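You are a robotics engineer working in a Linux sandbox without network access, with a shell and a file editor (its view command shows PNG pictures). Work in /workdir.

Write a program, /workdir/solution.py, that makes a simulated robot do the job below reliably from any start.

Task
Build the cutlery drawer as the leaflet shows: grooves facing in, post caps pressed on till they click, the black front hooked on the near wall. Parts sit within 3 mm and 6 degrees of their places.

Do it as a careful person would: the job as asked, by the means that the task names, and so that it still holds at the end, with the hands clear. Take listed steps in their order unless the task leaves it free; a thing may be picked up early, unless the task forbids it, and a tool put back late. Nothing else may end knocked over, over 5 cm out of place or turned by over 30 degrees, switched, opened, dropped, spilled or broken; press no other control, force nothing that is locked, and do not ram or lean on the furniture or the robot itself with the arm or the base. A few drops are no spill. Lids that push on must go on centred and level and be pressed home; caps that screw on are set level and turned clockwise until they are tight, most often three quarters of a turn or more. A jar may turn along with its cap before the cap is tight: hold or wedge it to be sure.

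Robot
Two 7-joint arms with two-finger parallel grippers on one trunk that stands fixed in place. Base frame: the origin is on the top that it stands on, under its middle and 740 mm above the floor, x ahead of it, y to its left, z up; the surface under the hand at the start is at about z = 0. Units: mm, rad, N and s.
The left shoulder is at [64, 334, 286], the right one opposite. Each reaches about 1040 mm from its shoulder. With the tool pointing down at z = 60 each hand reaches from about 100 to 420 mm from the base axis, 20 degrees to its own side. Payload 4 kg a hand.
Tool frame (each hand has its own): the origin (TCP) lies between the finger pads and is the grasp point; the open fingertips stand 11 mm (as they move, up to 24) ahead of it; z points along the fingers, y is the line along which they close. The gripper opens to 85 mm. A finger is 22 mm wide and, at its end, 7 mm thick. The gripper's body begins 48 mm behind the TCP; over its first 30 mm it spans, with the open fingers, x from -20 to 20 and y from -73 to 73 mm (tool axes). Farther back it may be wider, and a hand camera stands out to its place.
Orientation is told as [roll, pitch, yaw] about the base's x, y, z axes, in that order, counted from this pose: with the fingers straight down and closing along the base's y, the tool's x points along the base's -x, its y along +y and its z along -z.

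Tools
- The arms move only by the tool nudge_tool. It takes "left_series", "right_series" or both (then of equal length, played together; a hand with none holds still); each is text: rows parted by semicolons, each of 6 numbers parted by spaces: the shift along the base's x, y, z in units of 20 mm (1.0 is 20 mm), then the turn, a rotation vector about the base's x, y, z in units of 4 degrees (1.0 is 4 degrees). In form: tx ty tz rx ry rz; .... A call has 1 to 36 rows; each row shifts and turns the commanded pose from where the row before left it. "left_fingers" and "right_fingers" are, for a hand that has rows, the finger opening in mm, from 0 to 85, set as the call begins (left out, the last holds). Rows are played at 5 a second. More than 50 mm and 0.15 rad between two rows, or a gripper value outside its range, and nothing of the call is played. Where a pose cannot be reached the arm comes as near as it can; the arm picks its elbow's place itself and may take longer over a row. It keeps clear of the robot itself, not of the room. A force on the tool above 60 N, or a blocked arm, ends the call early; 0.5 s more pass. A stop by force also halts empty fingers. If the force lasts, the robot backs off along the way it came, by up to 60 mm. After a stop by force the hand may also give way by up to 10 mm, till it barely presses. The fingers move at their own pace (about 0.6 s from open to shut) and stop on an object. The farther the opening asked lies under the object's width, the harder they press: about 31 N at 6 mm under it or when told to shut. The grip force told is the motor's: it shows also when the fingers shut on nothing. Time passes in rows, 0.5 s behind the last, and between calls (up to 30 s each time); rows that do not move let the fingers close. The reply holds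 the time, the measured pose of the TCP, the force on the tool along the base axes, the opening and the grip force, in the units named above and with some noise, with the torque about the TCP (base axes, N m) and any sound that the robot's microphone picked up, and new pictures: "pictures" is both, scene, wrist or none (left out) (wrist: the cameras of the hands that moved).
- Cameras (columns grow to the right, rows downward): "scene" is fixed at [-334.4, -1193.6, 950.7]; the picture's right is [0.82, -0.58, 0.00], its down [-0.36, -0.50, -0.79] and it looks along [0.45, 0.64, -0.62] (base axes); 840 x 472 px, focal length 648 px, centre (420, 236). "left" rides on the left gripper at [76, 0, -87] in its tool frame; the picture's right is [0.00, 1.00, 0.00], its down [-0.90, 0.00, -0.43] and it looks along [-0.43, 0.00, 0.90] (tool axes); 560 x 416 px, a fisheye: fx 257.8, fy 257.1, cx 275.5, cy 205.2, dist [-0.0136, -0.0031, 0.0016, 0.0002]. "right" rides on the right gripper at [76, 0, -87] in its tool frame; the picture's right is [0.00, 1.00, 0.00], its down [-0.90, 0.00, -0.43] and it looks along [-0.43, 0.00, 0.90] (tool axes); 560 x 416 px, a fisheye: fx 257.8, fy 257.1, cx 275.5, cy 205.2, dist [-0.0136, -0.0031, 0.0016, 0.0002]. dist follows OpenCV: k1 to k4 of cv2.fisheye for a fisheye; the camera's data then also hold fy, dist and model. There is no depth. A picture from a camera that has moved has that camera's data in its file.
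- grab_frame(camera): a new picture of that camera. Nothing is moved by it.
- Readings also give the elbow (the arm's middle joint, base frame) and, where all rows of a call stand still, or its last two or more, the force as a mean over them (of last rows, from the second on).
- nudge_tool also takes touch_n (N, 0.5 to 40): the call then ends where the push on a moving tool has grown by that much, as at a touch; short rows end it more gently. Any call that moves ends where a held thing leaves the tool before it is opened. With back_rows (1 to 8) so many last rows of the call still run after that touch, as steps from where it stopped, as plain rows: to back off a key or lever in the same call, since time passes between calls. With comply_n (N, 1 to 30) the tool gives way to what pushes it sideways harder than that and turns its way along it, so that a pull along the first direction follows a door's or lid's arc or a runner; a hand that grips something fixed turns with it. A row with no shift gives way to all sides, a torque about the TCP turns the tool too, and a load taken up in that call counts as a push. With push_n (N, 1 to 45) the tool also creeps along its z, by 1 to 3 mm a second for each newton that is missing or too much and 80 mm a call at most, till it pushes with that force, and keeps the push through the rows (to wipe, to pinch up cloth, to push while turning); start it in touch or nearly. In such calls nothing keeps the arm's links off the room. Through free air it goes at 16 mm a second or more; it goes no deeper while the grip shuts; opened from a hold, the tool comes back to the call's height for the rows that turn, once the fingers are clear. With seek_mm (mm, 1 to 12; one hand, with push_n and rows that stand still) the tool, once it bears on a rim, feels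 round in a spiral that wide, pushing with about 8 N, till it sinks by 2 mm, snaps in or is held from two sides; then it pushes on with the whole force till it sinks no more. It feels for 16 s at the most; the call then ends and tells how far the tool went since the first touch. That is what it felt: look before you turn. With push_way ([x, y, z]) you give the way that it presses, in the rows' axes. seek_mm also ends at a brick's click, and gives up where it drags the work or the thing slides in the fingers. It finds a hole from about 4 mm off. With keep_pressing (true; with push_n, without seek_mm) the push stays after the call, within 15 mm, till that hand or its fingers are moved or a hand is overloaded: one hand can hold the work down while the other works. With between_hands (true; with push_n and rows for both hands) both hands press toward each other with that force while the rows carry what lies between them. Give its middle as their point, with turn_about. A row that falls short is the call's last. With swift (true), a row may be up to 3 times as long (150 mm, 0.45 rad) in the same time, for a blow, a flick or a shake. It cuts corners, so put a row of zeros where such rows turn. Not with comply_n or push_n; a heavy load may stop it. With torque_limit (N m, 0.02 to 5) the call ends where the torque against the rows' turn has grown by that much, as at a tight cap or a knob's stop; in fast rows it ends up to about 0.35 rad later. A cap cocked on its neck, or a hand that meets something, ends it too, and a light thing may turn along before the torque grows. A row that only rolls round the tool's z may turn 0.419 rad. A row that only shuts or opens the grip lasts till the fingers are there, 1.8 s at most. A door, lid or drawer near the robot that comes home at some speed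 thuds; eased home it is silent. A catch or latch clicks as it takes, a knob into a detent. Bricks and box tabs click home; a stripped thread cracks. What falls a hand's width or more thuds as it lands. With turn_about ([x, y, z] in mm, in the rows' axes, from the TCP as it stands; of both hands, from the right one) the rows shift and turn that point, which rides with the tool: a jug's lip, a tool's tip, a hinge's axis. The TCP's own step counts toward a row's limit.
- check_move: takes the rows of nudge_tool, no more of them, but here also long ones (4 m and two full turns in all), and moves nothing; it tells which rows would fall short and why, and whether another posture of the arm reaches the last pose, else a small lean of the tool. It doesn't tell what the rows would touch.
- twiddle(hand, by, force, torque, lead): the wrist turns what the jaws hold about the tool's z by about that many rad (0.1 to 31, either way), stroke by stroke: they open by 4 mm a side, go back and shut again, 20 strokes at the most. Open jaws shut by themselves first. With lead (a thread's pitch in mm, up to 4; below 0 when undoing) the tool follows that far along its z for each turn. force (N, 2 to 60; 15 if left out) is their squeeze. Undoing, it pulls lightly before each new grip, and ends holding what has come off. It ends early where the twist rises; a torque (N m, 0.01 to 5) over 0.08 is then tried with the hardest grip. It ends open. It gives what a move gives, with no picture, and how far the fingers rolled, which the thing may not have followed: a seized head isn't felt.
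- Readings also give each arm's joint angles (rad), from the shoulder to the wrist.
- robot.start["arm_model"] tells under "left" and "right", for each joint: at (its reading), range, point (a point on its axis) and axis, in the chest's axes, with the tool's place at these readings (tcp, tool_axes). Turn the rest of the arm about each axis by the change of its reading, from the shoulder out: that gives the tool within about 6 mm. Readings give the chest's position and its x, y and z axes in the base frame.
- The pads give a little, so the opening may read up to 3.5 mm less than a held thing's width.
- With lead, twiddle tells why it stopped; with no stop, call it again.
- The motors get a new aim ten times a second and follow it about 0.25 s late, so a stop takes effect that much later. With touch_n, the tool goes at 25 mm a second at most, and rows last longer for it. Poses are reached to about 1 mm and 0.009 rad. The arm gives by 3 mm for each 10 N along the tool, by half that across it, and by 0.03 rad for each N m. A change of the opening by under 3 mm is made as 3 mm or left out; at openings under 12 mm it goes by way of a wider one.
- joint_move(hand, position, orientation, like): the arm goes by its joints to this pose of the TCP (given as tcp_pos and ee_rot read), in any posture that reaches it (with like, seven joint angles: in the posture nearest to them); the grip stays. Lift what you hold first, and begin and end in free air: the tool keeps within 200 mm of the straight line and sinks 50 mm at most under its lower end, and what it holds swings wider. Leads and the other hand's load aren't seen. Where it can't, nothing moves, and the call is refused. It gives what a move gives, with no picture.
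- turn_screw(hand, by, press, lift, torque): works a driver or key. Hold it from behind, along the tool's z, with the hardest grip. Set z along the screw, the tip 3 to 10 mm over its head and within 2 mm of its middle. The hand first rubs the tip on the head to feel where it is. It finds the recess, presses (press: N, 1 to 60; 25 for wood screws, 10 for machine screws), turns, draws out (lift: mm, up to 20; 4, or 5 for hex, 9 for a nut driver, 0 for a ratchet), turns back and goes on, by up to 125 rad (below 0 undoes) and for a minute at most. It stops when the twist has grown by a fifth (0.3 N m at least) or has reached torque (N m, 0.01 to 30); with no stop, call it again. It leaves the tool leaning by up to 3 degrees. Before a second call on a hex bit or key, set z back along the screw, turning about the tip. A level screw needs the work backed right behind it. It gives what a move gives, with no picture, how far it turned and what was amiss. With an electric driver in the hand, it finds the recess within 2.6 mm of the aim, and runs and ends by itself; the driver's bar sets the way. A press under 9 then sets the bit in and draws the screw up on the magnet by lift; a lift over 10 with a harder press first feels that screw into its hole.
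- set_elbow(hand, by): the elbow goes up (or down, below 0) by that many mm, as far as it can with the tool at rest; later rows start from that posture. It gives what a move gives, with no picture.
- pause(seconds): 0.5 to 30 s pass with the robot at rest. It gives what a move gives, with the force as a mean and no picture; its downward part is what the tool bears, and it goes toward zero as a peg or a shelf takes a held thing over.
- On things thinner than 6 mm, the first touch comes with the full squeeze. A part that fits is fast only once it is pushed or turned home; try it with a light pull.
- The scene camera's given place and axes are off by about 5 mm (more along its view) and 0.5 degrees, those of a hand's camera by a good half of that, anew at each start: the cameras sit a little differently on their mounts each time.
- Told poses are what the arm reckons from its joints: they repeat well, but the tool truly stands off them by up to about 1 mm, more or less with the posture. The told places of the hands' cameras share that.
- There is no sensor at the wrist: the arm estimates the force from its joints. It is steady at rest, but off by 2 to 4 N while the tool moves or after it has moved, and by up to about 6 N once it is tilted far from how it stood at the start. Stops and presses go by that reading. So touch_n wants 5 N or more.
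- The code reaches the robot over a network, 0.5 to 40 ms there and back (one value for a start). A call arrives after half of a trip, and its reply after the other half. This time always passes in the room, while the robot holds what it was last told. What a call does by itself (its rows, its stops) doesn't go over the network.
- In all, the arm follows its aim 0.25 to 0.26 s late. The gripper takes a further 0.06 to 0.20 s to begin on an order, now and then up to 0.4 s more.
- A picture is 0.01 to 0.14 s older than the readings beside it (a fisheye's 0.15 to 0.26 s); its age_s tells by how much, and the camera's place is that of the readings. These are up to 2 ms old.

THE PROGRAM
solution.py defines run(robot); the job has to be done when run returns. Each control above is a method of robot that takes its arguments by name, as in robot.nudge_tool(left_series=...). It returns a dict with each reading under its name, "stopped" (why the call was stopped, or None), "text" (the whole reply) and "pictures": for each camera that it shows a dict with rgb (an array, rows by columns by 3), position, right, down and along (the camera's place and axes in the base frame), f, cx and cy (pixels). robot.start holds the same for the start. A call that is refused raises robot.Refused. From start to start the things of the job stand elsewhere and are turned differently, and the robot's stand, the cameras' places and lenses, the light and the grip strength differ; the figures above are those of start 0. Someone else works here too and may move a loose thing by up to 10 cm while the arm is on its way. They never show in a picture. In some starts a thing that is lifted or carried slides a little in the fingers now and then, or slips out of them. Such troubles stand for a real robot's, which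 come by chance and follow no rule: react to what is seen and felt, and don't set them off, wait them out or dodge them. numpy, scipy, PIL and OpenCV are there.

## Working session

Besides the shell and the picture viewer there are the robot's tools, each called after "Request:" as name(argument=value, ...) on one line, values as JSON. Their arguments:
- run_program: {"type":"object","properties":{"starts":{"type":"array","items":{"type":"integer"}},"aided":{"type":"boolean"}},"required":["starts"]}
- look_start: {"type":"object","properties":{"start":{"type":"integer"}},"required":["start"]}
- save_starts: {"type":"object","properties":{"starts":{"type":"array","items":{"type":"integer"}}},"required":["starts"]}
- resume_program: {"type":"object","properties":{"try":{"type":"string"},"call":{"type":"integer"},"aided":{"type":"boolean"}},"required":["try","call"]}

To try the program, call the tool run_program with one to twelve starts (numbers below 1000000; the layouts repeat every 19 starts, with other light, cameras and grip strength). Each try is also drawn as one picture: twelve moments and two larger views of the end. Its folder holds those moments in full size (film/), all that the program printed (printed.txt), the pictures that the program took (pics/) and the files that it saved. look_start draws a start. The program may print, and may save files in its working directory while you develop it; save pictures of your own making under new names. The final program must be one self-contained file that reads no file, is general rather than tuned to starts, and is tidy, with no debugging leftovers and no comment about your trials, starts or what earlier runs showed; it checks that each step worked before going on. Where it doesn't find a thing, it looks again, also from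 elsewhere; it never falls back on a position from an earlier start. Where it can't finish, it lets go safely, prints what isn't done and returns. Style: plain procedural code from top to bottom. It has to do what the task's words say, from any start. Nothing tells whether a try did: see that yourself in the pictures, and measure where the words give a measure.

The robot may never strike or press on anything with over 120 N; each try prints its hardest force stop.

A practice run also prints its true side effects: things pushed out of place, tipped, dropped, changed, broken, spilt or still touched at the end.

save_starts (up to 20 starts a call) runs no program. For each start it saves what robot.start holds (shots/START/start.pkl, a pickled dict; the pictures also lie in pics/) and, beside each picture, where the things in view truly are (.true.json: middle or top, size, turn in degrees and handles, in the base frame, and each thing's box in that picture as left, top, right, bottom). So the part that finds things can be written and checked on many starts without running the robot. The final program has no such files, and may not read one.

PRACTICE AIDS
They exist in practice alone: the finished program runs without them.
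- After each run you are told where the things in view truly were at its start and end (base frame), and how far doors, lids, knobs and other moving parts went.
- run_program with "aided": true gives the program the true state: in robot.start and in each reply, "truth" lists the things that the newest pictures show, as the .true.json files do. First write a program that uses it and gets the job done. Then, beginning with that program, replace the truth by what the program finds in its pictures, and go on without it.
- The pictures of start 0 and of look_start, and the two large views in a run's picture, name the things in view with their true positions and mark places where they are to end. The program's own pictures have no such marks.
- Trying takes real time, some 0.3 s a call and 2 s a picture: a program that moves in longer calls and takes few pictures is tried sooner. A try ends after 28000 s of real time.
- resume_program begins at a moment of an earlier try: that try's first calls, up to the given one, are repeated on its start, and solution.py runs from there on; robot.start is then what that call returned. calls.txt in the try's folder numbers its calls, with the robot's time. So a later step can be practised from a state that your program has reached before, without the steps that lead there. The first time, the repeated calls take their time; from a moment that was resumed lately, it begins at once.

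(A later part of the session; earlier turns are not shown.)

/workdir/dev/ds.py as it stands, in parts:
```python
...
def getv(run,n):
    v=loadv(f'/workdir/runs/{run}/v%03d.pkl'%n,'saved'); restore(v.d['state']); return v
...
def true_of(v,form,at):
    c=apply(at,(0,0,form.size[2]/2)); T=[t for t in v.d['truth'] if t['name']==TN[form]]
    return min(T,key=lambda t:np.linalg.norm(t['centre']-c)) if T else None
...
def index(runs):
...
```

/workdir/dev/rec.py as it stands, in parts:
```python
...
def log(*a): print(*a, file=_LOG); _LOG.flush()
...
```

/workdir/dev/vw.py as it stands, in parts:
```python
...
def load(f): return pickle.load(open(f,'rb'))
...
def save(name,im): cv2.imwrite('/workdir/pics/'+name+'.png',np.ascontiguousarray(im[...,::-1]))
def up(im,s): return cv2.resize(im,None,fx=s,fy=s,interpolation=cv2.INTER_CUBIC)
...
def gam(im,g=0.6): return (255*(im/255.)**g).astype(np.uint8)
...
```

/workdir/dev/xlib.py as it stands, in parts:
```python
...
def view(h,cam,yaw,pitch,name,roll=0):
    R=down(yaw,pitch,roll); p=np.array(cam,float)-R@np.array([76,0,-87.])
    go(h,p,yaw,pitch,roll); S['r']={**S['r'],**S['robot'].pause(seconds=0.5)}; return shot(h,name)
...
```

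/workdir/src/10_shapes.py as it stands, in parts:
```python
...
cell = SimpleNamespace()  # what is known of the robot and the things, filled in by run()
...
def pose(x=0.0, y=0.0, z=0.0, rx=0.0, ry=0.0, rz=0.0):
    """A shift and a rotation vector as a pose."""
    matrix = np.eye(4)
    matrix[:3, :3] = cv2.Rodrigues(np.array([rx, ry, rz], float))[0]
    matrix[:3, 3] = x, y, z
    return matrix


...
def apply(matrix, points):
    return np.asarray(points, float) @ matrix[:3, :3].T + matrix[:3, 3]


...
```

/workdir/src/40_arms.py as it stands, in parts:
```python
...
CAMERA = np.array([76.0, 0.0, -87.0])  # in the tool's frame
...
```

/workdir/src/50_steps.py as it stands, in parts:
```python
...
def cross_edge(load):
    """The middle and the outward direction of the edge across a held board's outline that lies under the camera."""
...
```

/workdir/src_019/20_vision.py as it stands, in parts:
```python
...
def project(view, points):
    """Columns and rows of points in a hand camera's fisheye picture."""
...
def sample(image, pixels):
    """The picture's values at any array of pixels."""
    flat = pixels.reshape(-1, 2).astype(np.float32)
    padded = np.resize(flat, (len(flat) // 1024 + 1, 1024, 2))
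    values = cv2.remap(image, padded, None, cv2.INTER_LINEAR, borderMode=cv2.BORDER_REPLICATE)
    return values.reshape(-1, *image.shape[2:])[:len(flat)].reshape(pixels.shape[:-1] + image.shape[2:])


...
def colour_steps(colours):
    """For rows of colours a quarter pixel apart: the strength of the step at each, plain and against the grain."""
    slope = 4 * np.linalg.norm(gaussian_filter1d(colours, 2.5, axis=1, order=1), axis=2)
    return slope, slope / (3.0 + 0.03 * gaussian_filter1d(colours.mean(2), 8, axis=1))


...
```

```bash
cd /workdir; for k in 78 79 80 81 82 85; do echo "--- $k"; awk '/=====/{p=($3=="long"&&$4=="divider")} p' runs/020_start$k/log.txt | grep -E "true-est|# sag|# lowered" | sed -E 's/ +/ /g' | cut -c1-150; done;  awk '/=====/{p=($3=="long"&&$4=="divider")} p' runs/020_start78/log.txt | sed -E 's/ +/ /g' | cut -c1-220; for k in 78 79 80 81 82 83 84 85 86 87 88 89; do grep "# sag" runs/020_start$k/log.txt | awk '{printf "%s ", $3}'; echo; done
```

```text
--- 78
 view 49 take_aim true-est [-0.3 -1. -4. ] tilt 0 foot [102.0, 145.0]
 view 50 take_aim true-est [-0.6 -0.4 -4.3] tilt 0 foot [102.0, 145.0]
 view 51 take_aim true-est [-0.9 -0.5 -6. ] tilt 0 foot [90.0, 133.0]
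# sag 5.95
# lowered 0 0.57 False
--- 79
 view 52 take_aim true-est [-0.4 0.1 -0.1] tilt 0 foot [106.0, 149.0]
 view 53 take_aim true-est [-0.8 0.3 0.1] tilt 0 foot [106.0, 148.0]
 view 54 take_aim true-est [-0.5 0.3 -0.1] tilt 0 foot [97.0, 140.0]
# sag 5.16
# lowered 0 0.18 False
--- 80
 view 36 take_aim true-est [ 1.9 0.6 -0.5] tilt 0 foot [106.0, 149.0]
 view 37 take_aim true-est [ 1.8 0.4 -0.4] tilt 0 foot [106.0, 149.0]
 view 38 take_aim true-est [ 1.8 0.4 -0.1] tilt 0 foot [96.0, 139.0]
# sag 0.31
# lowered 0 -0.15 False
--- 81
 view 36 take_aim true-est [-0.2 0.5 -0.3] tilt 0 foot [106.0, 148.0]
 view 37 take_aim true-est [-0. -0.1 -0.1] tilt 0 foot [106.0, 148.0]
 view 38 take_aim true-est [ 0.3 -0.1 -3.2] tilt 0 foot [94.0, 136.0]
# sag 3.08
# lowered 0 0.7 False
--- 82
 view 36 take_aim true-est [ 0.8 -0.2 -15.9] tilt 0 foot [90.0, 132.0]
 view 37 take_aim true-est [ 0.2 0.2 -15. ] tilt 0 foot [90.0, 133.0]
 view 38 take_aim true-est [ 0.3 -0. -15.6] tilt 0 foot [81.0, 123.0]
# sag 14.94
 view 40 take_aim true-est [ 0.5 -0.3 -0.5] tilt 0 foot [105.0, 148.0]
 view 41 take_aim true-est [ 0.3 -0.1 -0.5] tilt 0 foot [105.0, 148.0]
 view 42 take_aim true-est [ 1.3 0.1 -0.1] tilt 0 foot [97.0, 140.0]
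# sag -0.02
# lowered 0 0.25 False
--- 85
 view 36 take_aim true-est [ 0.2 -0.2 -0.2] tilt 0 foot [106.0, 148.0]
 view 37 take_aim true-est [ 0.2 -0.8 0.1] tilt 0 foot [106.0, 148.0]
 view 38 take_aim true-est [-0.1 -0.2 -0.2] tilt 0 foot [97.0, 139.0]
# sag -0.12
# lowered 0 0.07 False
===== 4 long divider 472.6 cpu 37
 474.9 r 7 to [ 361.3 -133.1 175.4] err [ 0.5 0.5 -1.1] [-0. 0.1 0.3] F [-1.8, -0.4, 1.1] M [-0.02, -0.18, -0.18] w 45.1 E 38 J 0.3 0.3 -0.3 2.0 0.1 0.9 0.1 
 476.8 r 6 to [401.3 44.6 153.9] err [ 1.5 0.3 -1.1] [0. 0.2 0.2] F [0.0, -0.6, 1.2] M [-0.05, -0.03, -0.01] w 45.1 E 77 J 0.6 0.7 -0.5 1.5 0.3 1.0 0.5 
 view 48 approach 
# near 0.62 0.92
# pre long divider right [399.32 44.94 3.95 0. 0. 1.57] [ 0. 0. -42.26 0. 0. 0. ] 6.0
 479.0 r 2 to [399.3 44.9 106.2] err [ 0.2 0.4 -0. ] [0. 0.2 0.2] F [-0.4, 0.2, 2.1] M [-0.04, 0.08, -0.07] w 26.4 E 79 J 0.6 0.7 -0.4 1.6 0.4 0.9 0.5 
 480.0 r 2 to [399.3 44.9 74.2] err [ 0.2 -0.2 -0.2] [0. 0.2 0.1] F [-0.7, -0.1, 2.0] M [-0.01, -0.08, -0.08] w 26.4 E 79 J 0.6 0.8 -0.4 1.6 0.4 0.9 0.4 
 481.9 r 7 to [399.3 44.9 46.2] err [-0.1 -0.1 -0.6] [0. 0.2 0.1] F [-0.9, 0.4, 2.1] M [-0.08, -0.09, -0.04] w 26.4 E 78 J 0.6 0.8 -0.4 1.6 0.4 0.8 0.4 {'touch_n': 7} 
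 483.4 r 3 to [399.3 44.9 46.2] err [-0. -0.1 -0.4] [0.1 0.2 0.1] F [-0.7, 0.2, 2.4] M [-0.06, -0.11, -0.04] w 5.9 E 78 J 0.6 0.8 -0.4 1.6 0.4 0.8 0.4 
 485.3 r 6 to [399.3 44.9 146.2] err [ 0.5 -0.2 0.6] [0.1 0.2 0.1] F [0.5, -0.3, 0.3] M [-0.03, 0.03, -0.13] w 5.9 E 77 J 0.6 0.7 -0.5 1.5 0.3 1.0 0.5 
# elbow [-59. 49. 11.]
 489.0 r 10 to [ 351.3 -276. 147.8] err [-0.3 -0.3 0.3] [-0.3 0. -0. ] F [-0.5, 0.3, 0.8] M [-0.13, -0.06, 0.01] w 5.9 E 27 J -0.0 0.2 -0.3 2.2 0.1 0.7 1.3 
 489.8 r 1 to [ 351.3 -276. 147.8] err [-0.2 0.2 0.1] [0.2 0.1 0.1] F [-0.4, 0.0, 0.8] M [0.08, -0.12, 0.03] w 5.9 E 27 J -0.1 0.2 -0.3 2.2 0.1 0.7 1.3 
 view 49 take_aim true-est [-0.3 -1. -4. ] tilt 0 foot [102.0, 145.0]
 491.7 r 3 to [ 320.3 -284. 147.8] err [0.4 0.4 0.6] [0.2 0.1 0.1] F [1.3, 0.4, 0.7] M [-0.21, 0.1, -0.14] w 5.9 E 22 J -0.1 0.2 -0.3 2.3 0.1 0.7 1.3 
 view 50 take_aim true-est [-0.6 -0.4 -4.3] tilt 0 foot [102.0, 145.0]
 493.4 r 2 to [ 330.3 -280. 138.8] err [ 0.5 -0.1 -0.1] [0.2 0.2 0.1] F [-0.1, -0.4, 1.3] M [-0.05, -0.18, 0.0] w 5.9 E 26 J -0.1 0.2 -0.3 2.3 0.1 0.7 1.3 
 view 51 take_aim true-est [-0.9 -0.5 -6. ] tilt 0 foot [90.0, 133.0]
# held [ 0. -0.35 0. ] [0. 0. 0.18] 228 0.86
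# shift [1. 0.8 0.6]
# drawer [ 0.6 0.1 -0.1] [-0.01 0. 0.1 ] 953 0.91 [-1.1 0.1 -0.5 0.1 -1.5 -0.3 0. -0. ]
 495.0 r 1 to [ 331.9 -280.5 138.9] err [ 0.6 -0.3 -0.2] [0.2 0.2 0. ] F [0.0, -0.2, 1.2] M [-0.14, -0.04, -0.11] w 5.9 E 26 J -0.1 0.2 -0.3 2.3 0.1 0.7 1.3 
 498.0 r 15 to [ 331.9 -280.5 109.3] err [ 0.8 -0.5 10.5] [-0.2 0.1 0. ] F [-0.8, -1.3, 1.7] M [0.04, 0.1, -0.12] w 5.9 E 29 J -0.0 0.3 -0.3 2.3 0.1 0.6 1.3 {'touch_n': 8} ['stopped in row 12 (right hand): the force on t
# sag 5.95
 499.1 r 3 to [ 331.9 -280.5 131.8] err [-0.5 0.5 0. ] [ 0.4 -0.1 0. ] F [-0.9, -0.8, -0.2] M [0.29, 0.02, -0.03] w 5.9 E 28 J -0.1 0.2 -0.3 2.3 0.1 0.6 1.3 
# held [0. 0.19 0. ] [ 0. 0. -0.06] 243 0.92
# shift [-0.5 -0.7 -1. ]
 500.3 r 3 to [ 340.8 -279.9 126.6] err [-0.6 0.6 0.7] [ 0.4 -0.1 0.1] F [-1.8, -0.8, 0.3] M [-0.07, -0.21, -0.04] w 5.9 E 29 J -0.1 0.3 -0.3 2.3 0.1 0.6 1.3 {'touch_n': 12} 
 515.1 r 69 to [ 340.8 -279.9 109.6] err [-0.5 -1. 1. ] [-0.1 -0.2 0.2] F [-0.1, 4.4, 1.3] M [-0.11, -0.14, -0.19] w 5.9 E 32 J -0.0 0.3 -0.3 2.3 0.1 0.5 1.2 
# pushed [1.7 5.2] -9.03
 517.7 r 10 to [ 340.8 -278.4 62.1] err [-1. -2.2 -0.3] [-0.3 -0.1 0.1] F [0.5, -0.5, 2.2] M [-0.03, 0.09, -0.27] w 5.9 E 31 J 0.0 0.4 -0.2 2.4 0.2 0.4 1.2 {'touch_n': 12} 
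 519.1 r 4 to [ 340.8 -278.4 54.6] err [-0.4 -2. 5.6] [-0.3 -0.1 0.1] F [0.4, -1.3, 3.5] M [0.54, 0.08, -0.14] w 5.9 E 31 J 0.0 0.5 -0.2 2.4 0.2 0.3 1.2 {'touch_n': 10} ['stopped in row 4 (right hand): the force on the t
# lowered 0 0.57 False
 520.6 r 3 to [ 340.4 -280.4 60.2] err [0. 0.1 0. ] [-0. 0. -0.] F [0.5, -0.5, 1.5] M [-0.04, 0.15, 0.02] w 26.0 E 31 J 0.0 0.5 -0.2 2.4 0.2 0.3 1.2 
 521.8 r 3 to [ 340.4 -280.4 100.2] err [0.1 0.1 0.1] [-0. -0.1 0. ] F [0.5, -0.7, 1.0] M [0.01, 0.13, -0.22] w 26.0 E 34 J -0.0 0.3 -0.3 2.3 0.2 0.5 1.2 
 523.3 r 4 to [ 270.3 -305.1 200. ] err [-0.9 0.5 -0.1] [ 0.3 -0.4 -0.1] F [-0.4, 0.9, 0.0] M [-0.11, -0.09, -0.12] w 85.1 E 6 J -0.2 -0.1 -0.3 2.3 -0.0 0.9 1.5 
 view 52 look_over 
# drawer [ 0.7 -0.3 -0. ] [-0. 0. 0.06] 1200 0.9 [-1.1 -0.3 -0.8 0.1 -0. 0. 0.3 -0.2]
# built [-0.3 -0.7 -0.2] [ 0.02 -0.29 -0.12] 243 0.97
0.1 -0.12 -0.23 0.14 5.95 0.02 -0.21 -0.65 -0.42 
13.1 0.07 -0.22 6.9 -0.01 0.02 5.16 0.01 -3.36 0.19 -2.76 -2.21 -3.36 -0.36 0.09 
0.14 0.28 -0.15 0.09 0.31 0.09 -0.53 -0.66 
-0.19 -0.43 -1.57 2.08 3.08 -0.12 -0.39 -0.54 6.47 -0.8 
-0.33 -0.22 0.17 -0.24 14.94 -0.02 2.11 -0.23 -0.06 
-0.0 -0.13 -0.09 -0.86 -0.28 -3.79 -3.73 0.97 2.64 0.18 
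-0.11 0.17 0.07 -0.11 -0.42 -3.08 -4.29 -4.44 -3.7 -3.71 -2.82 -4.12 -3.67 -3.33 -4.2 -0.51 -3.17 
-0.23 -0.13 0.36 -0.24 -0.12 -0.06 -0.72 -0.31 
-0.45 -0.09 0.14 -0.16 0.03 0.08 -0.87 -0.76 
-0.27 -0.01 0.17 -0.12 0.08 0.01 0.0 -0.49 
0.02 -0.24 0.11 0.11 0.19 -0.15 -0.31 -0.35 
0.01 -0.22 5.19 0.14 -0.27 -0.25 -0.14 0.11 
```

```bash
cd /workdir; cat dev/ds.py; awk '/=====/{p=($3=="cross")} p' runs/020_start84/log.txt | grep -E "true-est|# sag|# shift" | sed -E 's/ +/ /g' | head -24
```

```text
# offline dataset access
import sys,pickle,glob,os,time
sys.path.insert(0,'/workdir/dev')
for f in sorted(glob.glob('/workdir/src/[1-9]*.py')): exec(compile(open(f).read(),f,'exec'))
from vw import save,up,grid,gam
cell.swing_sign={'left':-1,'right':1}; cell.drawer_for={}; cell.mount={h:np.eye(4) for h in HANDS}; cell.drawer=None; cell.shunned=[]; cell.slots=[]; cell.astray=[]
def loadv(f,mount=None):
    d=pickle.load(open(f,'rb')); p=dict(d['picture']); p['rgb']=cv2.imdecode(p['png'],cv2.IMREAD_COLOR)
    if mount=='saved': cell.mount[d['hand']]=d['mount']
    v=make_view(d['hand'],p,d['tool'],d['width']); v.tag=d['tag']; v.u8=p['rgb']; v.file=f; v.d=d; v.n=int(f[-7:-4]); return v
def views(run,mount=None): return [loadv(f,mount) for f in sorted(glob.glob(f'/workdir/runs/{run}/v[0-9]*.pkl'))]
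def truth(run): return pickle.load(open(f'/workdir/runs/{run}/truth.pkl','rb'))
RUNS=['007_start0','007_start5']+['009_start%d'%k for k in (1,2,4,7,12,15,16,17)]
FORM={'long drawer wall':LONG_WALL,'short drawer wall':SHORT_WALL,'long divider':LONG_DIVIDER,'cross divider':CROSS_DIVIDER,'drawer bin':BIN,'post cap':CAP,'hook-on drawer front':FRONT}
def true_pose(t):
    f=FORM[t['name']]; c=t['centre']; z=t['foot_top_z'][0]; y=t['yaw']*DEG
    if f is BIN: return pose(c[0],c[1],z,rz=y+np.pi/2)
    if f is FRONT: return pose(c[0],c[1],z,rz=y)@pose(0,2.5)
    if f in (LONG_WALL,SHORT_WALL): return pose(c[0],c[1],z,rz=y+np.pi)
    return pose(c[0],c[1],z,rz=y)
def true_things(run):
    T=truth(run); out=[]
    for t in T['things']:
        if t['name'] in FORM:
            p=true_pose(t)
            if not any(f is FORM[t['name']] and np.linalg.norm(q[:3,3]-p[:3,3])<5 for f,q in out): out.append((FORM[t['name']],p))
    return T['D'],out
def calviews(run):
    M=pickle.load(open('/workdir/dev/mounts.pkl','rb'))
    for h in HANDS: cell.mount[h]=M[run,h]
    return views(run)
def draw(v,things,s=2,crop=None,g=0.7,others=None):
    im=gam(up(v.u8,s),g).copy()
    for f,at in things:
        e=edges_in_view(v,f,at,[o for o in (things if others is None else others) if o[1] is not at])
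        for u in project(v,apply(at,e[:,0])): cv2.circle(im,(int(round((u[0]+.5)*s-.5)),int(round((u[1]+.5)*s-.5))),0 if s<3 else 1,(255,0,255),-1)
    if crop: im=im[crop[1]*s:crop[3]*s,crop[0]*s:crop[2]*s]
    return im
def setwhite(V,D):
    cell.white={}
    for h in HANDS:
        v=[v for v in V if v.hand==h and v.tag=='cal'][0]
        P=apply(D,box_points([(-70,70,-110,110,12.2,12.3)],10)); ok=visible(v,P)
        cell.white[h]=np.median(sample(v.rgb,project(v,P[ok])),0)
WANT=[LONG_WALL]*2+[SHORT_WALL]*2+[LONG_DIVIDER]+[CROSS_DIVIDER]*3+[BIN]*2+[CAP]*4+[FRONT]
np.set_printoptions(suppress=True, linewidth=200)
def trace(*a): print('#',*[round(float(x), 2) if isinstance(x, (float, np.floating)) else x for x in a])
def restore(s):
    for k,v in s.items(): setattr(cell,k,v)
    cell.built=[(FORMS[i],l) for i,l in s['built']]; cell.loose=[Part(FORMS[i],a) for i,a in s['loose']]
    cell.slots=[Part(FORMS[i],a) for i,a in s.get('slots',[])]; cell.searched=[]; cell.astray=[Part(FORMS[i],a) for i,a in s.get('astray2',[])]
    cell.load=s.get('load') and SimpleNamespace(**{**s['load'],'form':FORMS[s['load']['form']]})
def getv(run,n):
    v=loadv(f'/workdir/runs/{run}/v%03d.pkl'%n,'saved'); restore(v.d['state']); return v
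def surveyviews(run):
    restore(pickle.load(open(f'/workdir/runs/{run}/s00.pkl','rb')))
    return [v for v in (loadv(f) for f in sorted(glob.glob(f'/workdir/runs/{run}/v[0-9]*.pkl'))[:19]) if v.tag=='look_over' and not v.d['state']['loose']]
def allviews(runs,pred):
    for run in runs:
        for f in sorted(glob.glob(f'/workdir/runs/{run}/v[0-9]*.pkl')):
            d=pickle.load(open(f,'rb'))
            if pred(d): yield run,getv(run,int(f[-7:-4]))
def loadform(d): return (d['state'].get('load') or {}).get('form')
TN={v:k for k,v in FORM.items()}
def true_of(v,form,at):
    c=apply(at,(0,0,form.size[2]/2)); T=[t for t in v.d['truth'] if t['name']==TN[form]]
    return min(T,key=lambda t:np.linalg.norm(t['centre']-c)) if T else None
R15=['015_start%d'%k for k in (19,20,24,34,21,23,27,25)]
R13=['012_start0','012_start1','013_start0','013_start1','013_start5','013_start15']
def index(runs):
    out=[]
    for run in runs:
        p=f'/workdir/runs/{run}/index.pkl'
        if not os.path.exists(p):
            L=[]
            for f in sorted(glob.glob(f'/workdir/runs/{run}/v[0-9]*.pkl')):
                d=pickle.load(open(f,'rb')); L.append((int(f[-7:-4]),d['tag'],loadform(d),len(d['state']['built']),bool(d.get('truth')),d['tool'][2,3]))
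            pickle.dump(L,open(p,'wb'))
        out+=[(run,*r) for r in pickle.load(open(p,'rb'))]
    return out
 view 41 take_aim true-est [ 0.4 -0.2 0.3] tilt 0 foot [105.0, 148.0]
 view 42 take_aim true-est [ 0.1 -0.2 0.4] tilt 0 foot [105.0, 148.0]
 view 43 take_aim true-est [-0.2 0.3 0.4] tilt 0 foot [97.0, 139.0]
# shift [-2.9 -2.8 -2.8]
# sag -3.08
 view 45 take_aim true-est [-0. 0.1 -0.3] tilt 0 foot [106.0, 149.0]
 view 46 take_aim true-est [-0.2 -0.1 0.6] tilt 0 foot [105.0, 148.0]
 view 47 take_aim true-est [ 0.4 -0.4 0. ] tilt 0 foot [97.0, 139.0]
# shift [-2.2 -2.3 -2.3]
# sag -4.29
 view 49 take_aim true-est [-0.1 0.1 -0.1] tilt 0 foot [106.0, 148.0]
 view 50 take_aim true-est [ 0. -0.2 -0.1] tilt 0 foot [106.0, 148.0]
 view 51 take_aim true-est [-0.1 -0.3 0. ] tilt 0 foot [97.0, 139.0]
# shift [-2.4 -2.2 -2.1]
# sag -4.44
 view 53 take_aim true-est [-0.8 0.2 -0.2] tilt 0 foot [106.0, 149.0]
 view 54 take_aim true-est [-0. 0.2 -0. ] tilt 0 foot [106.0, 148.0]
 view 55 take_aim true-est [ 0.1 -0. -0.6] tilt 0 foot [97.0, 140.0]
# shift [-3. -2.9 -2.9]
# sag -3.7
 view 57 take_aim true-est [ 0.1 -0.4 0.6] tilt 0 foot [106.0, 149.0]
 view 58 take_aim true-est [ 0.1 -0.5 -0.4] tilt 0 foot [106.0, 149.0]
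 view 59 take_aim true-est [ 0.5 0. -0. ] tilt 0 foot [97.0, 139.0]
# shift [-2.7 -2.7 -2.5]
```

```bash
cd /workdir; export OMP_NUM_THREADS=1; cat dev/vw.py; cat > /tmp/e1.py <<'E'
exec(open('/workdir/dev/ds.py').read())
ims=[]
def crop(run,n):
    v=getv(run,n); load=cell.load; m,o=cross_edge(load); at=v.tool@load.held
    p=project(v,apply(at,m)); x,y=p.round().astype(int)
    im=gam(up(v.u8[max(0,y-30):max(0,y-30)+60,x-25:x+25],6),0.8).copy()
    for z,c in((0,(255,0,0)),(42,(0,255,0))):
        q=project(v,apply(at,[m[0],-5,z])); cv2.circle(im,(int((q[0]-x+25+.5)*6),int((q[1]-max(0,y-30)+.5)*6)),2,c,-1)
    return im
L=[('020_start84',n) for n in (41,42,43,45)]+[('020_start78',n) for n in (54,55,56,58)]+[('020_start79',n) for n in (57,58,59,61)]
ims=[crop(*a) for a in L]
save(np.vstack([np.hstack(ims[k:k+4]) for k in (0,4,8)]),'e1')
E
python /tmp/e1.py
```

```text
import sys,pickle,cv2,numpy as np,glob,os
def load(f): return pickle.load(open(f,'rb'))
def rays(pic,uv):
    uv=np.asarray(uv,float)
    x=(uv[...,0]-pic['cx'])/pic['f']; y=(uv[...,1]-pic['cy'])/pic.get('fy',pic['f'])
    if 'dist' in pic:
        k=pic['dist']; td=np.hypot(x,y); t=td.copy()
        for _ in range(8): t=td/(1+k[0]*t**2+k[1]*t**4+k[2]*t**6+k[3]*t**8)
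        s=np.sin(t)/np.maximum(td,1e-9); d=np.stack([x*s,y*s,np.cos(t)],-1)
    else: d=np.stack([x,y,np.ones_like(x)],-1)
    return d@np.array([pic['right'],pic['down'],pic['along']])
def proj(pic,P):
    c=(np.asarray(P,float)-pic['position'])@np.array([pic['right'],pic['down'],pic['along']]).T
    if 'dist' in pic:
        k=pic['dist']; r=np.hypot(c[...,0],c[...,1]); t=np.arctan2(r,c[...,2])
        s=t*(1+k[0]*t**2+k[1]*t**4+k[2]*t**6+k[3]*t**8)/np.maximum(r,1e-9)
        return np.stack([c[...,0]*s*pic['f']+pic['cx'],c[...,1]*s*pic['fy']+pic['cy']],-1)
    return np.stack([c[...,0]/c[...,2]*pic['f']+pic['cx'],c[...,1]/c[...,2]*pic['f']+pic['cy']],-1)
def plane(pic,o,eu,ev,w,h,res):
    u,v=np.meshgrid(np.arange(int(w/res))*res,np.arange(int(h/res))*res)
    P=np.array(o,float)+u[...,None]*np.array(eu,float)+v[...,None]*np.array(ev,float)
    m=proj(pic,P).astype(np.float32)
    return cv2.remap(np.ascontiguousarray(pic['rgb']),m[...,0],m[...,1],cv2.INTER_CUBIC)
def save(name,im): cv2.imwrite('/workdir/pics/'+name+'.png',np.ascontiguousarray(im[...,::-1]))
def up(im,s): return cv2.resize(im,None,fx=s,fy=s,interpolation=cv2.INTER_CUBIC)
def grid(ims,n):
    h=max(i.shape[0] for i in ims); w=max(i.shape[1] for i in ims)
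    G=np.zeros((h*((len(ims)+n-1)//n),w*n,3),np.uint8)
    for k,i in enumerate(ims): G[(k//n)*h:(k//n)*h+i.shape[0],(k%n)*w:(k%n)*w+i.shape[1]]=i
    return G
def gam(im,g=0.6): return (255*(im/255.)**g).astype(np.uint8)
def top(pic,cx,cy,z,wx,wy,res,tick=10,g=0.75):
    """rows = +x, columns = +y"""
    im=gam(plane(pic,[cx-wx/2,cy-wy/2,z],[0,1,0],[1,0,0],wy,wx,res),g).copy()
    if tick:
        for k in range(-40,41):
            a=int(round((wy/2+k*tick)/res)); b=int(round((wx/2+k*tick)/res))
            c=(255,0,0) if k==0 else (255,255,0)
            cv2.line(im,(a,0),(a,8 if k%5 else 16),c,1); cv2.line(im,(0,b),(8 if k%5 else 16,b),c,1)
            for j in range(-40,41):
                cv2.circle(im,(a,int(round((wx/2+j*tick)/res))),1,(255,0,0) if j==0 and k==0 else (0,255,255),-1)
    return im
def side(pic,c,eu,w,h,res,tick=5,g=0.6):
    eu=np.array(eu,float); o=np.array(c,float)-eu*w/2+np.array([0,0,h/2])
    im=gam(plane(pic,o,eu,[0,0,-1],w,h,res),g).copy()
    for k in range(-40,41):
        for j in range(-40,41):
            cv2.circle(im,(int(round((w/2+k*tick)/res)),int(round((h/2+j*tick)/res))),1,(255,0,0) if j==0 or k==0 else (0,255,255),-1)
    return imTraceback (most recent call last):
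  File "/tmp/e1.py", line 12, in <module>
    save(np.vstack([np.hstack(ims[k:k+4]) for k in (0,4,8)]),'e1')
    ~~~~^^^^^^^^^^^^^^^^^^^^^^^^^^^^^^^^^^^^^^^^^^^^^^^^^^^^^^^^^^
  File "/workdir/dev/vw.py", line 24, in save
    def save(name,im): cv2.imwrite('/workdir/pics/'+name+'.png',np.ascontiguousarray(im[...,::-1]))
                                   ~~~~~~~~~~~~~~~~^~~~~
numpy._core._exceptions._UFuncNoLoopError: ufunc 'add' did not contain a loop with signature matching types (dtype('<U14'), dtype('uint8')) -> None
```

```bash
cd /workdir; export OMP_NUM_THREADS=1; sed -i "s/^save(.*/save('e1',np.vstack([np.hstack(ims[k:k+4]) for k in (0,4,8)]))/" /tmp/e1.py; python /tmp/e1.py
```

```text
(no output)
```

View /workdir/pics/e1.png

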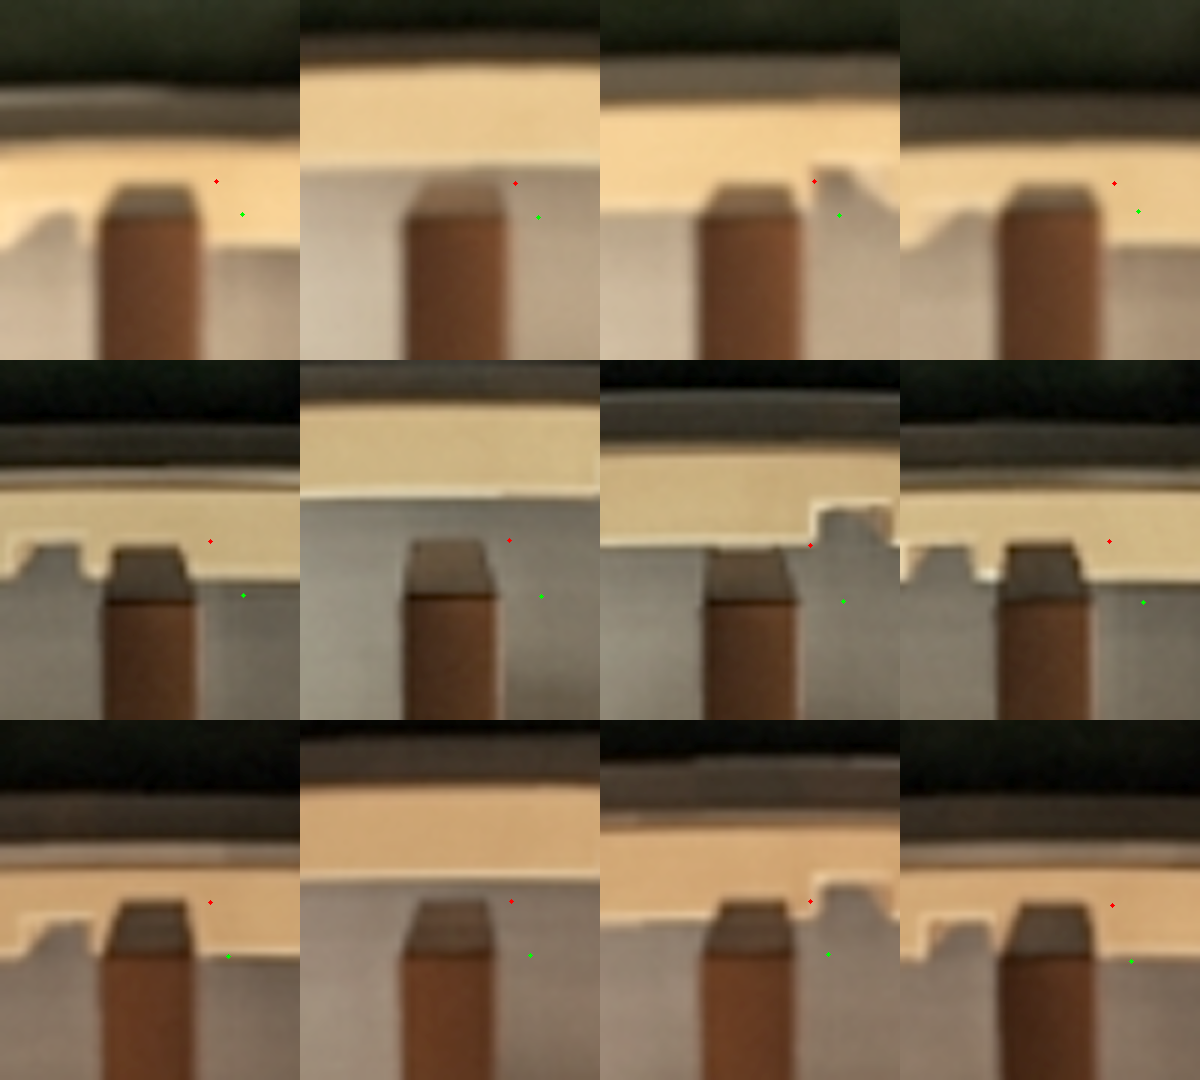

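```bash
cd /workdir; export OMP_NUM_THREADS=1; cat > /tmp/e2.py <<'E'
exec(open('/workdir/dev/ds.py').read())
runs=sorted(os.path.basename(p) for g in ('015','016','017','018','019','020') for p in glob.glob('/workdir/runs/%s_*'%g))
out=[]
for run,n,tag,f,nb,tr,z in index(runs):
    if tag=='take_aim' and f is not None and f<4 and tr:
        v=getv(run,n); load=cell.load; at=v.tool@load.held
        t=true_of(v,load.form,at)
        if not t: continue
        d=(np.array(t['centre'])-apply(at,(0,0,load.form.size[2]/2)))@at[:3,:3]
        m,o=cross_edge(load)
        out.append((run,n,f,m[2]==0,d,t.get('tilt'),apply(np.linalg.inv(load.held),CAMERA)[0]))
pickle.dump(out,open('/tmp/aims.pkl','wb'))
import collections
print(collections.Counter((r[0][:3],r[2],r[3]) for r in out))
E
time python /tmp/e2.py
```

```text
Counter({('020', 3, np.True_): 87, ('020', 0, np.False_): 78, ('020', 3, np.False_): 78, ('020', 1, np.False_): 72, ('019', 1, np.False_): 58, ('019', 3, np.True_): 45, ('019', 0, np.False_): 39, ('020', 2, np.False_): 39, ('016', 3, np.True_): 38, ('016', 1, np.False_): 27, ('016', 0, np.False_): 26, ('018', 0, np.False_): 19, ('016', 2, np.False_): 15, ('018', 1, np.False_): 14, ('019', 2, np.False_): 11, ('018', 3, np.True_): 7, ('018', 2, np.False_): 5, ('017', 0, np.False_): 2, ('017', 1, np.False_): 2})
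real	0m4.067s
user	0m3.671s
sys	0m0.251s
```

```bash
cd /workdir; export OMP_NUM_THREADS=1; cat > /tmp/e3.py <<'E'
exec(open('/workdir/dev/ds.py').read())
A=pickle.load(open('/tmp/aims.pkl','rb'))
groups=[]
for r in A:
    if r[3]:
        if groups and groups[-1][-1][0]==r[0] and groups[-1][-1][1]==r[1]-1: groups[-1].append(r)
        else: groups.append([r])
def profiles(load,view,shifts):
    (middle,outward),at=cross_edge(load),view.tool@load.held
    out=[]
    for z in (0,42):
        pts=middle+np.outer((-0.8,-0.4,0,0.4,0.8),(0,1,0))+(0,0,z)
        col=sample(view.rgb,project(view,apply(at,pts[:,None]+shifts[:,None]*outward))).mean(0)
        out.append(colour_steps(col[None])[1][0])
    return np.array(out),outward[0]
shifts=np.arange(-36,37)/8
res=[]
for g in groups:
    V=[getv(r[0],r[1]) for r in g]; load=cell.load
    held=load.held.copy()
    d=np.mean([r[4] for r in g],0)
    load.held=held@pose(0,d[1],0 if abs(d[2])<1.5 else g[-1][4][2])
    P=np.array([profiles(load,v,shifts)[0] for v in V]); o=profiles(load,V[0],shifts)[1]
    e=[]
    for f in (lambda P:np.sqrt(P).sum((0,1)), lambda P:np.log(P+0.3).sum((0,1)), lambda P:np.log(P+0.1).sum((0,1)), lambda P:np.log(np.median(P,0)+0.2).sum(0)):
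        e.append(shifts[f(P).argmax()]*o-d[0])
    res.append((len(g),*e))
    if max(np.abs(e))>1.1: print(g[0][0],g[0][1],len(g),np.round(d,1),g[0][5],round(g[0][6]),np.round(e,1))
res=np.array(res)
for n in (1,2,3):
    r=res[res[:,0]==n,1:]
    if len(r): print(n,len(r),np.round(r.std(0),2),(abs(r)>1.5).sum(0))
E
time python /tmp/e3.py
```

```text
016_start42 43 3 [ 1.6 -1.8 -4.1] 3 -110 [-0.9 -1.4 -1.4 -1.6]
016_start42 47 1 [-0.9 -0.9 -0.1] 0 -109 [-1.4 -1.3 -1.3 -1.3]
016_start42 49 1 [-0.3 -0.6  0.4] 0 -110 [-3.3 -3.4 -3.4 -3.4]
016_start42 52 1 [-2.4  0.   0.5] 0 -109 [1.5 1.7 1.7 1.7]
016_start42 57 1 [ 0.2 -0.1 -0. ] 0 109 [-1.2 -1.2 -1.2 -1.2]
016_start42 59 1 [-0.3 -0.2  0.3] 0 109 [-1.1 -1.1 -1.1 -1.1]
016_start43 37 1 [-0.8 -0.5  0.3] 0 110 [4.9 4.8 4.8 4.8]
016_start43 39 1 [-0.   0.5 -0.5] 0 109 [4. 4. 4. 4.]
016_start45 37 1 [0.1 0.  0. ] 0 110 [3.8 3.7 3.7 3.7]
016_start46 37 1 [ 1.4 -0.7 -0.6] 0 109 [-1.4 -1.4 -1.4 -1.4]
016_start48 31 1 [-0.7  0.9 -0.1] 0 -111 [-3.3 -3.3 -3.3 -3.3]
016_start48 34 1 [ 0.2 -0.   0. ] 0 -109 [-1.5 -1.5 -1.5 -1.5]
016_start48 37 1 [-1.5  0.3  0. ] 0 109 [1.5 1.5 1.5 1.5]
016_start49 40 1 [-1.6  0.1  0.3] 0 -110 [-2.4 -2.4 -2.4 -2.4]
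016_start49 42 1 [-2.2  0.2  0.3] 0 -110 [-1.8 -1.8 -1.8 -1.8]
016_start50 34 1 [-2.4 -0.3 -0.6] 0 -109 [1.1 1.1 1.1 1.1]
016_start51 31 1 [-1.   0.1 -0.3] 0 -110 [-2.8 -2.9 -2.9 -2.9]
019_start66 31 1 [-0.9  0.  -0.7] 0 -110 [-2.9 -2.9 -2.9 -2.9]
019_start67 31 1 [-0.3  0.2 -0.4] 0 -110 [-3.  -2.8 -2.8 -2.8]
019_start67 33 1 [ 0.   0.  -0.1] 0 -110 [-3. -3. -3. -3.]
019_start67 39 1 [ 1.1  0.2 -0.1] 0 109 [ 2.8 -0.1 -0.1 -0.1]
019_start68 31 1 [ 0.1 -0.6  0.2] 0 -109 [-3.8 -3.8 -3.8 -3.8]
019_start69 31 1 [ 1.3  0.1 -0. ] 0 -109 [-4.9 -4.5 -4.5 -4.5]
019_start69 33 1 [ 1.1 -0.4  0.5] 0 -109 [-4.8 -4.5 -4.5 -4.5]
019_start71 31 1 [-1.4  0.5  0.5] 0 -109 [-2.4 -2.5 -2.5 -2.5]
019_start72 40 3 [  0.9  -0.5 -13.1] 0 -109 [1.2 1.2 1.2 1.2]
019_start73 43 1 [-0.8  0.1 -0.4] 0 -110 [-2.3 -2.4 -2.4 -2.4]
019_start74 31 1 [0.  0.1 0.1] 0 -110 [-3.2 -3.2 -3.2 -3.2]
019_start74 33 1 [-0.4  0.2 -0.4] 0 -110 [-1.6 -1.5 -1.5 -1.5]
019_start77 36 1 [ 0.1 -0.1 -0.3] 0 -110 [-3.2 -3.4 -3.4 -3.4]
019_start77 46 1 [ 0.3 -0.5  0.5] 0 109 [3.9 3.9 3.9 3.9]
020_start78 58 3 [0.7 0.4 0.6] 0 98 [ 3.1  3.1 -0.8  3.2]
020_start79 57 3 [-0.   0.3 -0.1] 0 97 [3.1 0.4 0.4 3.3]
020_start79 65 3 [-0.3 -0.3  0.2] 0 97 [3.3 0.2 0.2 3.2]
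020_start79 70 3 [ 0.1 -0.3  0.3] 0 97 [3.7 0.4 0.4 3.7]
020_start79 74 3 [ 0.6 -0.   0. ] 0 96 [2.9 0.1 0.1 0.1]
020_start79 78 3 [ 0.2 -0.3  0.1] 0 97 [3.4 0.4 0.4 0.3]
020_start79 82 3 [-0.4 -0.   0.1] 0 97 [0.  0.  0.  3.4]
020_start83 62 3 [-0.3 -0.3 -1.3] 2 97 [3.5 3.5 0.4 3.5]
020_start83 67 3 [ 0.4  0.1 -4.6] 5 97 [3.5 3.5 3.5 2.9]
1 75 [1.81 1.75 1.75 1.75] [22 20 20 20]
3 34 [1.43 1.02 0.74 1.38] [8 3 1 8]
real	0m1.791s
user	0m1.681s
sys	0m0.104s
```

```bash
cd /workdir; awk '/===== 12/{p=1} p' runs/020_start83/log.txt | sed -E 's/ +/ /g; s/F \[[^]]*\] M \[[^]]*\]//' | cut -c1-330 | head -44
```

```text
===== 12 post cap 1014.1 cpu 58
 1018.8 r 9 to [ 350. -619.9 330. ] err [ 0.7 0.2 -0.6] [-0.1 -0.1 0. ]  w 85.1 E 26 J -0.5 0.2 0.4 1.5 -0.1 1.4 -0.1 
 1021.3 l 9 to [288.5 261.4 250.3] err [ 0.4 -2.4 -0.3] [-0. 0.2 -0.1]  w 45.2 E 7 J 0.3 -0.1 0.0 2.1 0.0 1.1 -1.0 
 1024.2 l 8 to [233.7 -57.4 179.8] err [ 0.7 -1.2 0.5] [-0.1 0.2 0.1]  w 45.2 E 40 J 0.9 0.4 -0.3 1.8 0.1 1.0 -1.8 
 1027.8 l 8 to [ 185.8 -336.4 95.9] err [ 1.5 -1. 0.1] [ 0.1 0.2 -0.1]  w 45.2 E 86 J 1.2 1.2 -0.7 0.7 0.7 1.4 -1.9 
 view 90 approach 
# near 0.66 0.91
# pre post cap left [ 186.27 -336.56 0.01 0. 0. -0. ] [ -0. 0. -26.87 0. 0. -0.26] 24.0
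 1030.9 l 1 to [ 186.3 -336.6 86.9] err [-0.2 -1.3 0.2] [ 0.1 0.2 -0.1]  w 40.0 E 86 J 1.2 1.2 -0.7 0.7 0.7 1.4 -1.9 
 1031.8 l 2 to [ 186.3 -336.6 42.9] err [ 0.2 -1.1 -0.3] [ 0.1 0.2 -0.1]  w 40.0 E 90 J 1.2 1.2 -0.7 0.7 0.7 1.3 -1.9 
 1033.3 l 5 to [ 186.3 -336.6 26.9] err [-0.2 -0.3 -0.4] [ 0.1 0.2 -0.1]  w 40.0 E 90 J 1.2 1.3 -0.7 0.8 0.7 1.3 -1.9 {'touch_n': 7} 
 1034.8 l 3 to [ 186.3 -336.6 26.9] err [-0.4 0.1 -0.2] [ 0.1 0.2 -0.1]  w 23.2 E 90 J 1.2 1.3 -0.7 0.8 0.7 1.3 -1.9 
 1036.5 l 6 to [ 186.3 -336.6 126.9] err [ -0.5 -0.1 -10.2] [ 0.1 0.2 -0.1]  w 23.2 E 83 J 1.2 1.2 -0.7 0.7 0.6 1.5 -1.9 
# elbow [-78. -10. 28.]
 1038.1 l 7 to [ 251.1 -150.2 128.7] err [ -65.1 -186.6 -12.1] [ 0.2 0. -0.1]  w 23.2 E 83 J 1.2 1.2 -0.7 0.7 0.6 1.5 -1.9 
# TROUBLE the left hand did not get there (it fell short)
# elbow [-78. -10. 28.]
 1039.6 l 2 to [ 185.9 -336.5 151.7] err [ 0.1 -0.3 -35.1] [0. 0. 0.]  w 23.2 E 83 J 1.2 1.2 -0.7 0.7 0.6 1.5 -1.9 
# TROUBLE the left hand did not get there (it fell short)
# elbow [-78. -10. 28.]
 1041.2 l 2 to [ 185.9 -336.5 151.7] err [ 0.2 -0.3 -35.1] [0. 0. 0.]  w 23.2 E 83 J 1.2 1.2 -0.7 0.7 0.6 1.5 -1.9 
# TROUBLE the left hand did not get there (it fell short)
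# elbow [-78. -10. 28.]
 1042.7 l 2 to [ 185.9 -336.5 151.7] err [ 0.1 -0.3 -35.1] [0. 0. 0.]  w 23.2 E 83 J 1.2 1.2 -0.7 0.7 0.6 1.5 -1.9 
# TROUBLE the left hand did not get there (it fell short)
# elbow [-78. -10. 28.]
 1044.2 l 2 to [ 185.9 -336.5 151.7] err [ 0.2 -0.3 -35.1] [0. 0. 0.]  w 23.2 E 83 J 1.2 1.2 -0.7 0.7 0.6 1.5 -1.9 
# TROUBLE the left hand did not get there (it fell short)
# elbow [-78. -10. 28.]
 1045.8 l 2 to [ 185.9 -336.5 151.7] err [ 0.2 -0.3 -35.1] [0. 0. 0.]  w 23.2 E 83 J 1.2 1.2 -0.7 0.7 0.6 1.5 -1.9 
# TROUBLE the left hand did not get there (it fell short)
# elbow [-78. -10. 28.]
 1047.3 l 2 to [ 185.9 -336.5 151.7] err [ 0.1 -0.3 -35.1] [0. 0. 0.]  w 23.2 E 83 J 1.2 1.2 -0.7 0.7 0.6 1.5 -1.9 
# TROUBLE the left hand did not get there (it fell short)
# elbow [-78. -10. 28.]
 1048.8 l 2 to [ 185.9 -336.5 151.7] err [ 0.2 -0.3 -35.1] [0. 0. 0.]  w 23.2 E 83 J 1.2 1.2 -0.7 0.7 0.6 1.5 -1.9 
# TROUBLE the left hand did not get there (it fell short)
# elbow [-78. -10. 28.]
 1050.4 l 2 to [ 185.9 -336.5 151.7] err [ 0.2 -0.3 -35.1] [0. 0. 0.]  w 23.2 E 83 J 1.2 1.2 -0.7 0.7 0.6 1.5 -1.9 
# TROUBLE the left hand did not get there (it fell short)
# elbow [-78. -10. 28.]
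 1051.9 l 2 to [ 185.9 -336.5 151.7] err [ 0.1 -0.3 -35.1] [0. 0. 0.]  w 23.2 E 83 J 1.2 1.2 -0.7 0.7 0.6 1.5 -1.9 
# TROUBLE the left hand did not get there (it fell short)
# elbow [-78. -10. 28.]
```

```bash
cd /workdir; awk '/===== 12/{p=1} p' runs/020_start83/log.txt | sed -E 's/ +/ /g; s/F \[[^]]*\] M \[[^]]*\]//' | cut -c1-330 | tail -22; tail -32 runs/020_start83/calls.txt | cut -c1-260 | head -12; python - <<'E'
import pickle,numpy as np
s=pickle.load(open('/workdir/shots/7/start.pkl','rb'))
m=s['arm_model']['left']; print(np.round(m['range'],2))
E
```

```text
 1048.8 l 2 to [ 185.9 -336.5 151.7] err [ 0.2 -0.3 -35.1] [0. 0. 0.]  w 23.2 E 83 J 1.2 1.2 -0.7 0.7 0.6 1.5 -1.9 
# TROUBLE the left hand did not get there (it fell short)
# elbow [-78. -10. 28.]
 1050.4 l 2 to [ 185.9 -336.5 151.7] err [ 0.2 -0.3 -35.1] [0. 0. 0.]  w 23.2 E 83 J 1.2 1.2 -0.7 0.7 0.6 1.5 -1.9 
# TROUBLE the left hand did not get there (it fell short)
# elbow [-78. -10. 28.]
 1051.9 l 2 to [ 185.9 -336.5 151.7] err [ 0.1 -0.3 -35.1] [0. 0. 0.]  w 23.2 E 83 J 1.2 1.2 -0.7 0.7 0.6 1.5 -1.9 
# TROUBLE the left hand did not get there (it fell short)
# elbow [-78. -10. 28.]
 1053.5 l 2 to [ 185.9 -336.5 151.7] err [ 0.1 -0.3 -35.1] [0. 0. 0.]  w 23.2 E 83 J 1.2 1.2 -0.7 0.7 0.6 1.5 -1.9 
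# TROUBLE the left hand did not get there (it fell short)
# elbow [-78. -10. 28.]
 1055.0 l 2 to [ 185.9 -336.5 151.7] err [ 0.1 -0.3 -35.1] [0. 0. 0.]  w 23.2 E 83 J 1.2 1.2 -0.7 0.7 0.6 1.5 -1.9 
# TROUBLE the left hand did not get there (it fell short)
# elbow [-78. -10. 28.]
 1056.5 l 2 to [ 185.9 -336.5 151.7] err [ 0.2 -0.3 -35.1] [0. 0. 0.]  w 23.2 E 83 J 1.2 1.2 -0.7 0.7 0.6 1.5 -1.9 
# elbow [-78. -10. 28.]
 1058.1 l 9 to [240.6 -17.6 199.8] err [ -54.6 -319.2 -83.2] [ 0. 0.1 -14.1]  w 23.2 E 83 J 1.2 1.2 -0.7 0.7 0.6 1.5 -1.9 
# elbow [-78. -10. 28.]
 1063.4 l 8 to [295.3 301.2 264.9] err [-0.4 -0.7 -0.5] [ 0.1 0.1 -0.4]  w 23.2 E 31 J -0.6 -0.1 -0.6 2.1 -0.1 1.2 -0.7 
 1065.6 l 8 to [350. 620.1 330. ] err [-1.2 0.1 -0.4] [ 0.1 0.1 -0.3]  w 23.2 E 14 J -0.9 0.2 -0.1 1.5 0.0 1.4 -0.2 
 1067.1 r 1 to [ 350. -619.9 330. ] err [ 0.2 -0.3 -0.8] [ 0. -0. 0.]  w 85.1 E 27 J -0.5 0.2 0.4 1.5 -0.1 1.4 -0.1 
536 1037.4 s set_elbow
537 1038.1 s nudge_tool
538 1038.9 s set_elbow
539 1039.6 s nudge_tool
540 1040.5 s set_elbow
541 1041.2 s nudge_tool
542 1042.0 s set_elbow
543 1042.7 s nudge_tool
544 1043.5 s set_elbow
545 1044.2 s nudge_tool
546 1045.1 s set_elbow
547 1045.8 s nudge_tool
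[[-3.05  3.05]
 [-2.2   2.2 ]
 [-3.05  3.05]
 [ 0.03  2.53]
 [-3.05  3.05]
 [-2.04  2.04]
 [-3.05  3.05]]
```

```bash
cd /workdir; for k in 79 81 83 85; do echo "--- $k"; awk '/=====/{p=($3=="post")} p' runs/020_start$k/log.txt | grep -E "=====|true-est|# held|# pressed|seek_mm|TROUBLE" | sed -E 's/ +/ /g; s/ E [0-9]+ J [^{]*\{[^}]*\}//; s/M \[[^]]*\]//' | cut -c1-330 | grep -B4 -A0 "TROUBLE the post cap does"; done
```

```text
--- 79
 view 112 take_aim true-est [-0.2 -0.3 0.3] tilt 0 foot [102.0, 117.0]
# held [-0.61 0.23 0.27] [ 0. 0. -0.02] 34 0.65
 1338.6 r 5 to [ 432.8 -419.2 109.6] err [-0.2 -1.7 -7.8] [ 0.8 -0.3 1.4] F [3.7, 5.7, 8.5]  w 23.0 ['the right tool went since the first touch: [-0.9, -1.6, -0.2]']
# pressed 0.84 [1. 1.1]
# TROUBLE the post cap does not go into its place
--- 81
 view 88 take_aim true-est [ 0.3 0.6 -0.1] tilt 0 foot [102.0, 117.0]
# held [-1.65 0.47 2.13] [ 0. 0. -0.01] 34 1.0
 1035.5 l 5 to [436.9 358.4 110. ] err [ 2.4 4. -17.3] [-2.5 5.7 -0.6] F [1.4, 2.1, 3.5]  w 22.9 ['the left tool went since the first touch: [0.7, 2.8, -14.5]', 'stopped in row 5 (left hand): it sank and bears again, or is held from two sides']
# pressed -7.91 [ 2.7 -0.7]
# TROUBLE the post cap does not go into its place
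 view 90 take_aim true-est [-0.7 1. -0. ] tilt 0 foot [103.0, 118.0]
# held [-2. 0.72 2.04] [ 0. 0. -0.01] 31 1.0
 1083.1 l 5 to [437. 358.7 110.5] err [ 2.4 4. -18.1] [-3.7 6.6 -0.9] F [-1.2, -0.4, 2.1]  w 23.1 ['the left tool went since the first touch: [2.4, 3.5, -16.4]', 'stopped in row 5 (left hand): it sank and bears again, or is held from two sides']
# pressed -8.34 [ 2.5 -0.1]
# TROUBLE the post cap does not go into its place
--- 83
 view 86 take_aim true-est [0.6 0.5 0.3] tilt 0 foot [102.0, 117.0]
# held [-2.16 0.35 3.05] [0. 0. 0.] 34 0.97
 959.1 r 5 to [ 432.7 -418.2 112. ] err [ -0.2 -2.7 -17. ] [1.7 1.8 0.1] F [-2.2, -1.9, 2.5]  w 22.9 ['the right tool went since the first touch: [-0.8, -2.1, -12.9]', 'stopped in row 5 (right hand): it sank and bears again, or is held from two sides']
# pressed -8.14 [2. 0.9]
# TROUBLE the post cap does not go into its place
--- 85
 view 80 take_aim true-est [ 0.2 -0.1 -0. ] tilt 0 foot [102.0, 118.0]
# held [-1.96 0.89 2.55] [ 0. 0. -0.] 32 1.0
 869.5 r 5 to [300.4 41.2 110. ] err [ 3.3 2.5 -13.8] [ 0.4 -0.2 0.2] F [-1.0, -0.4, 1.8]  w 23.2 ['the right tool went since the first touch: [2.0, 2.5, -10.1]', 'stopped in row 5 (right hand): it sank and bears again, or is held from two sides']
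# pressed -5.35 [1.6 4.1]
# TROUBLE the post cap does not go into its place
 view 82 take_aim true-est [-0.1 0.6 0.3] tilt 0 foot [102.0, 117.0]
# held [-2.3 0.33 2.84] [0. 0. 0.] 34 0.97
 904.2 r 5 to [300.8 41. 110.5] err [ 2. 2.1 -14.3] [ 0.4 -0.5 0.1] F [1.4, -0.5, 2.3]  w 23.2 ['the right tool went since the first touch: [1.5, 1.6, -10.0]', 'stopped in row 5 (right hand): it sank and bears again, or is held from two sides']
# pressed -5.8 [0.8 3.1]
# TROUBLE the post cap does not go into its place
```

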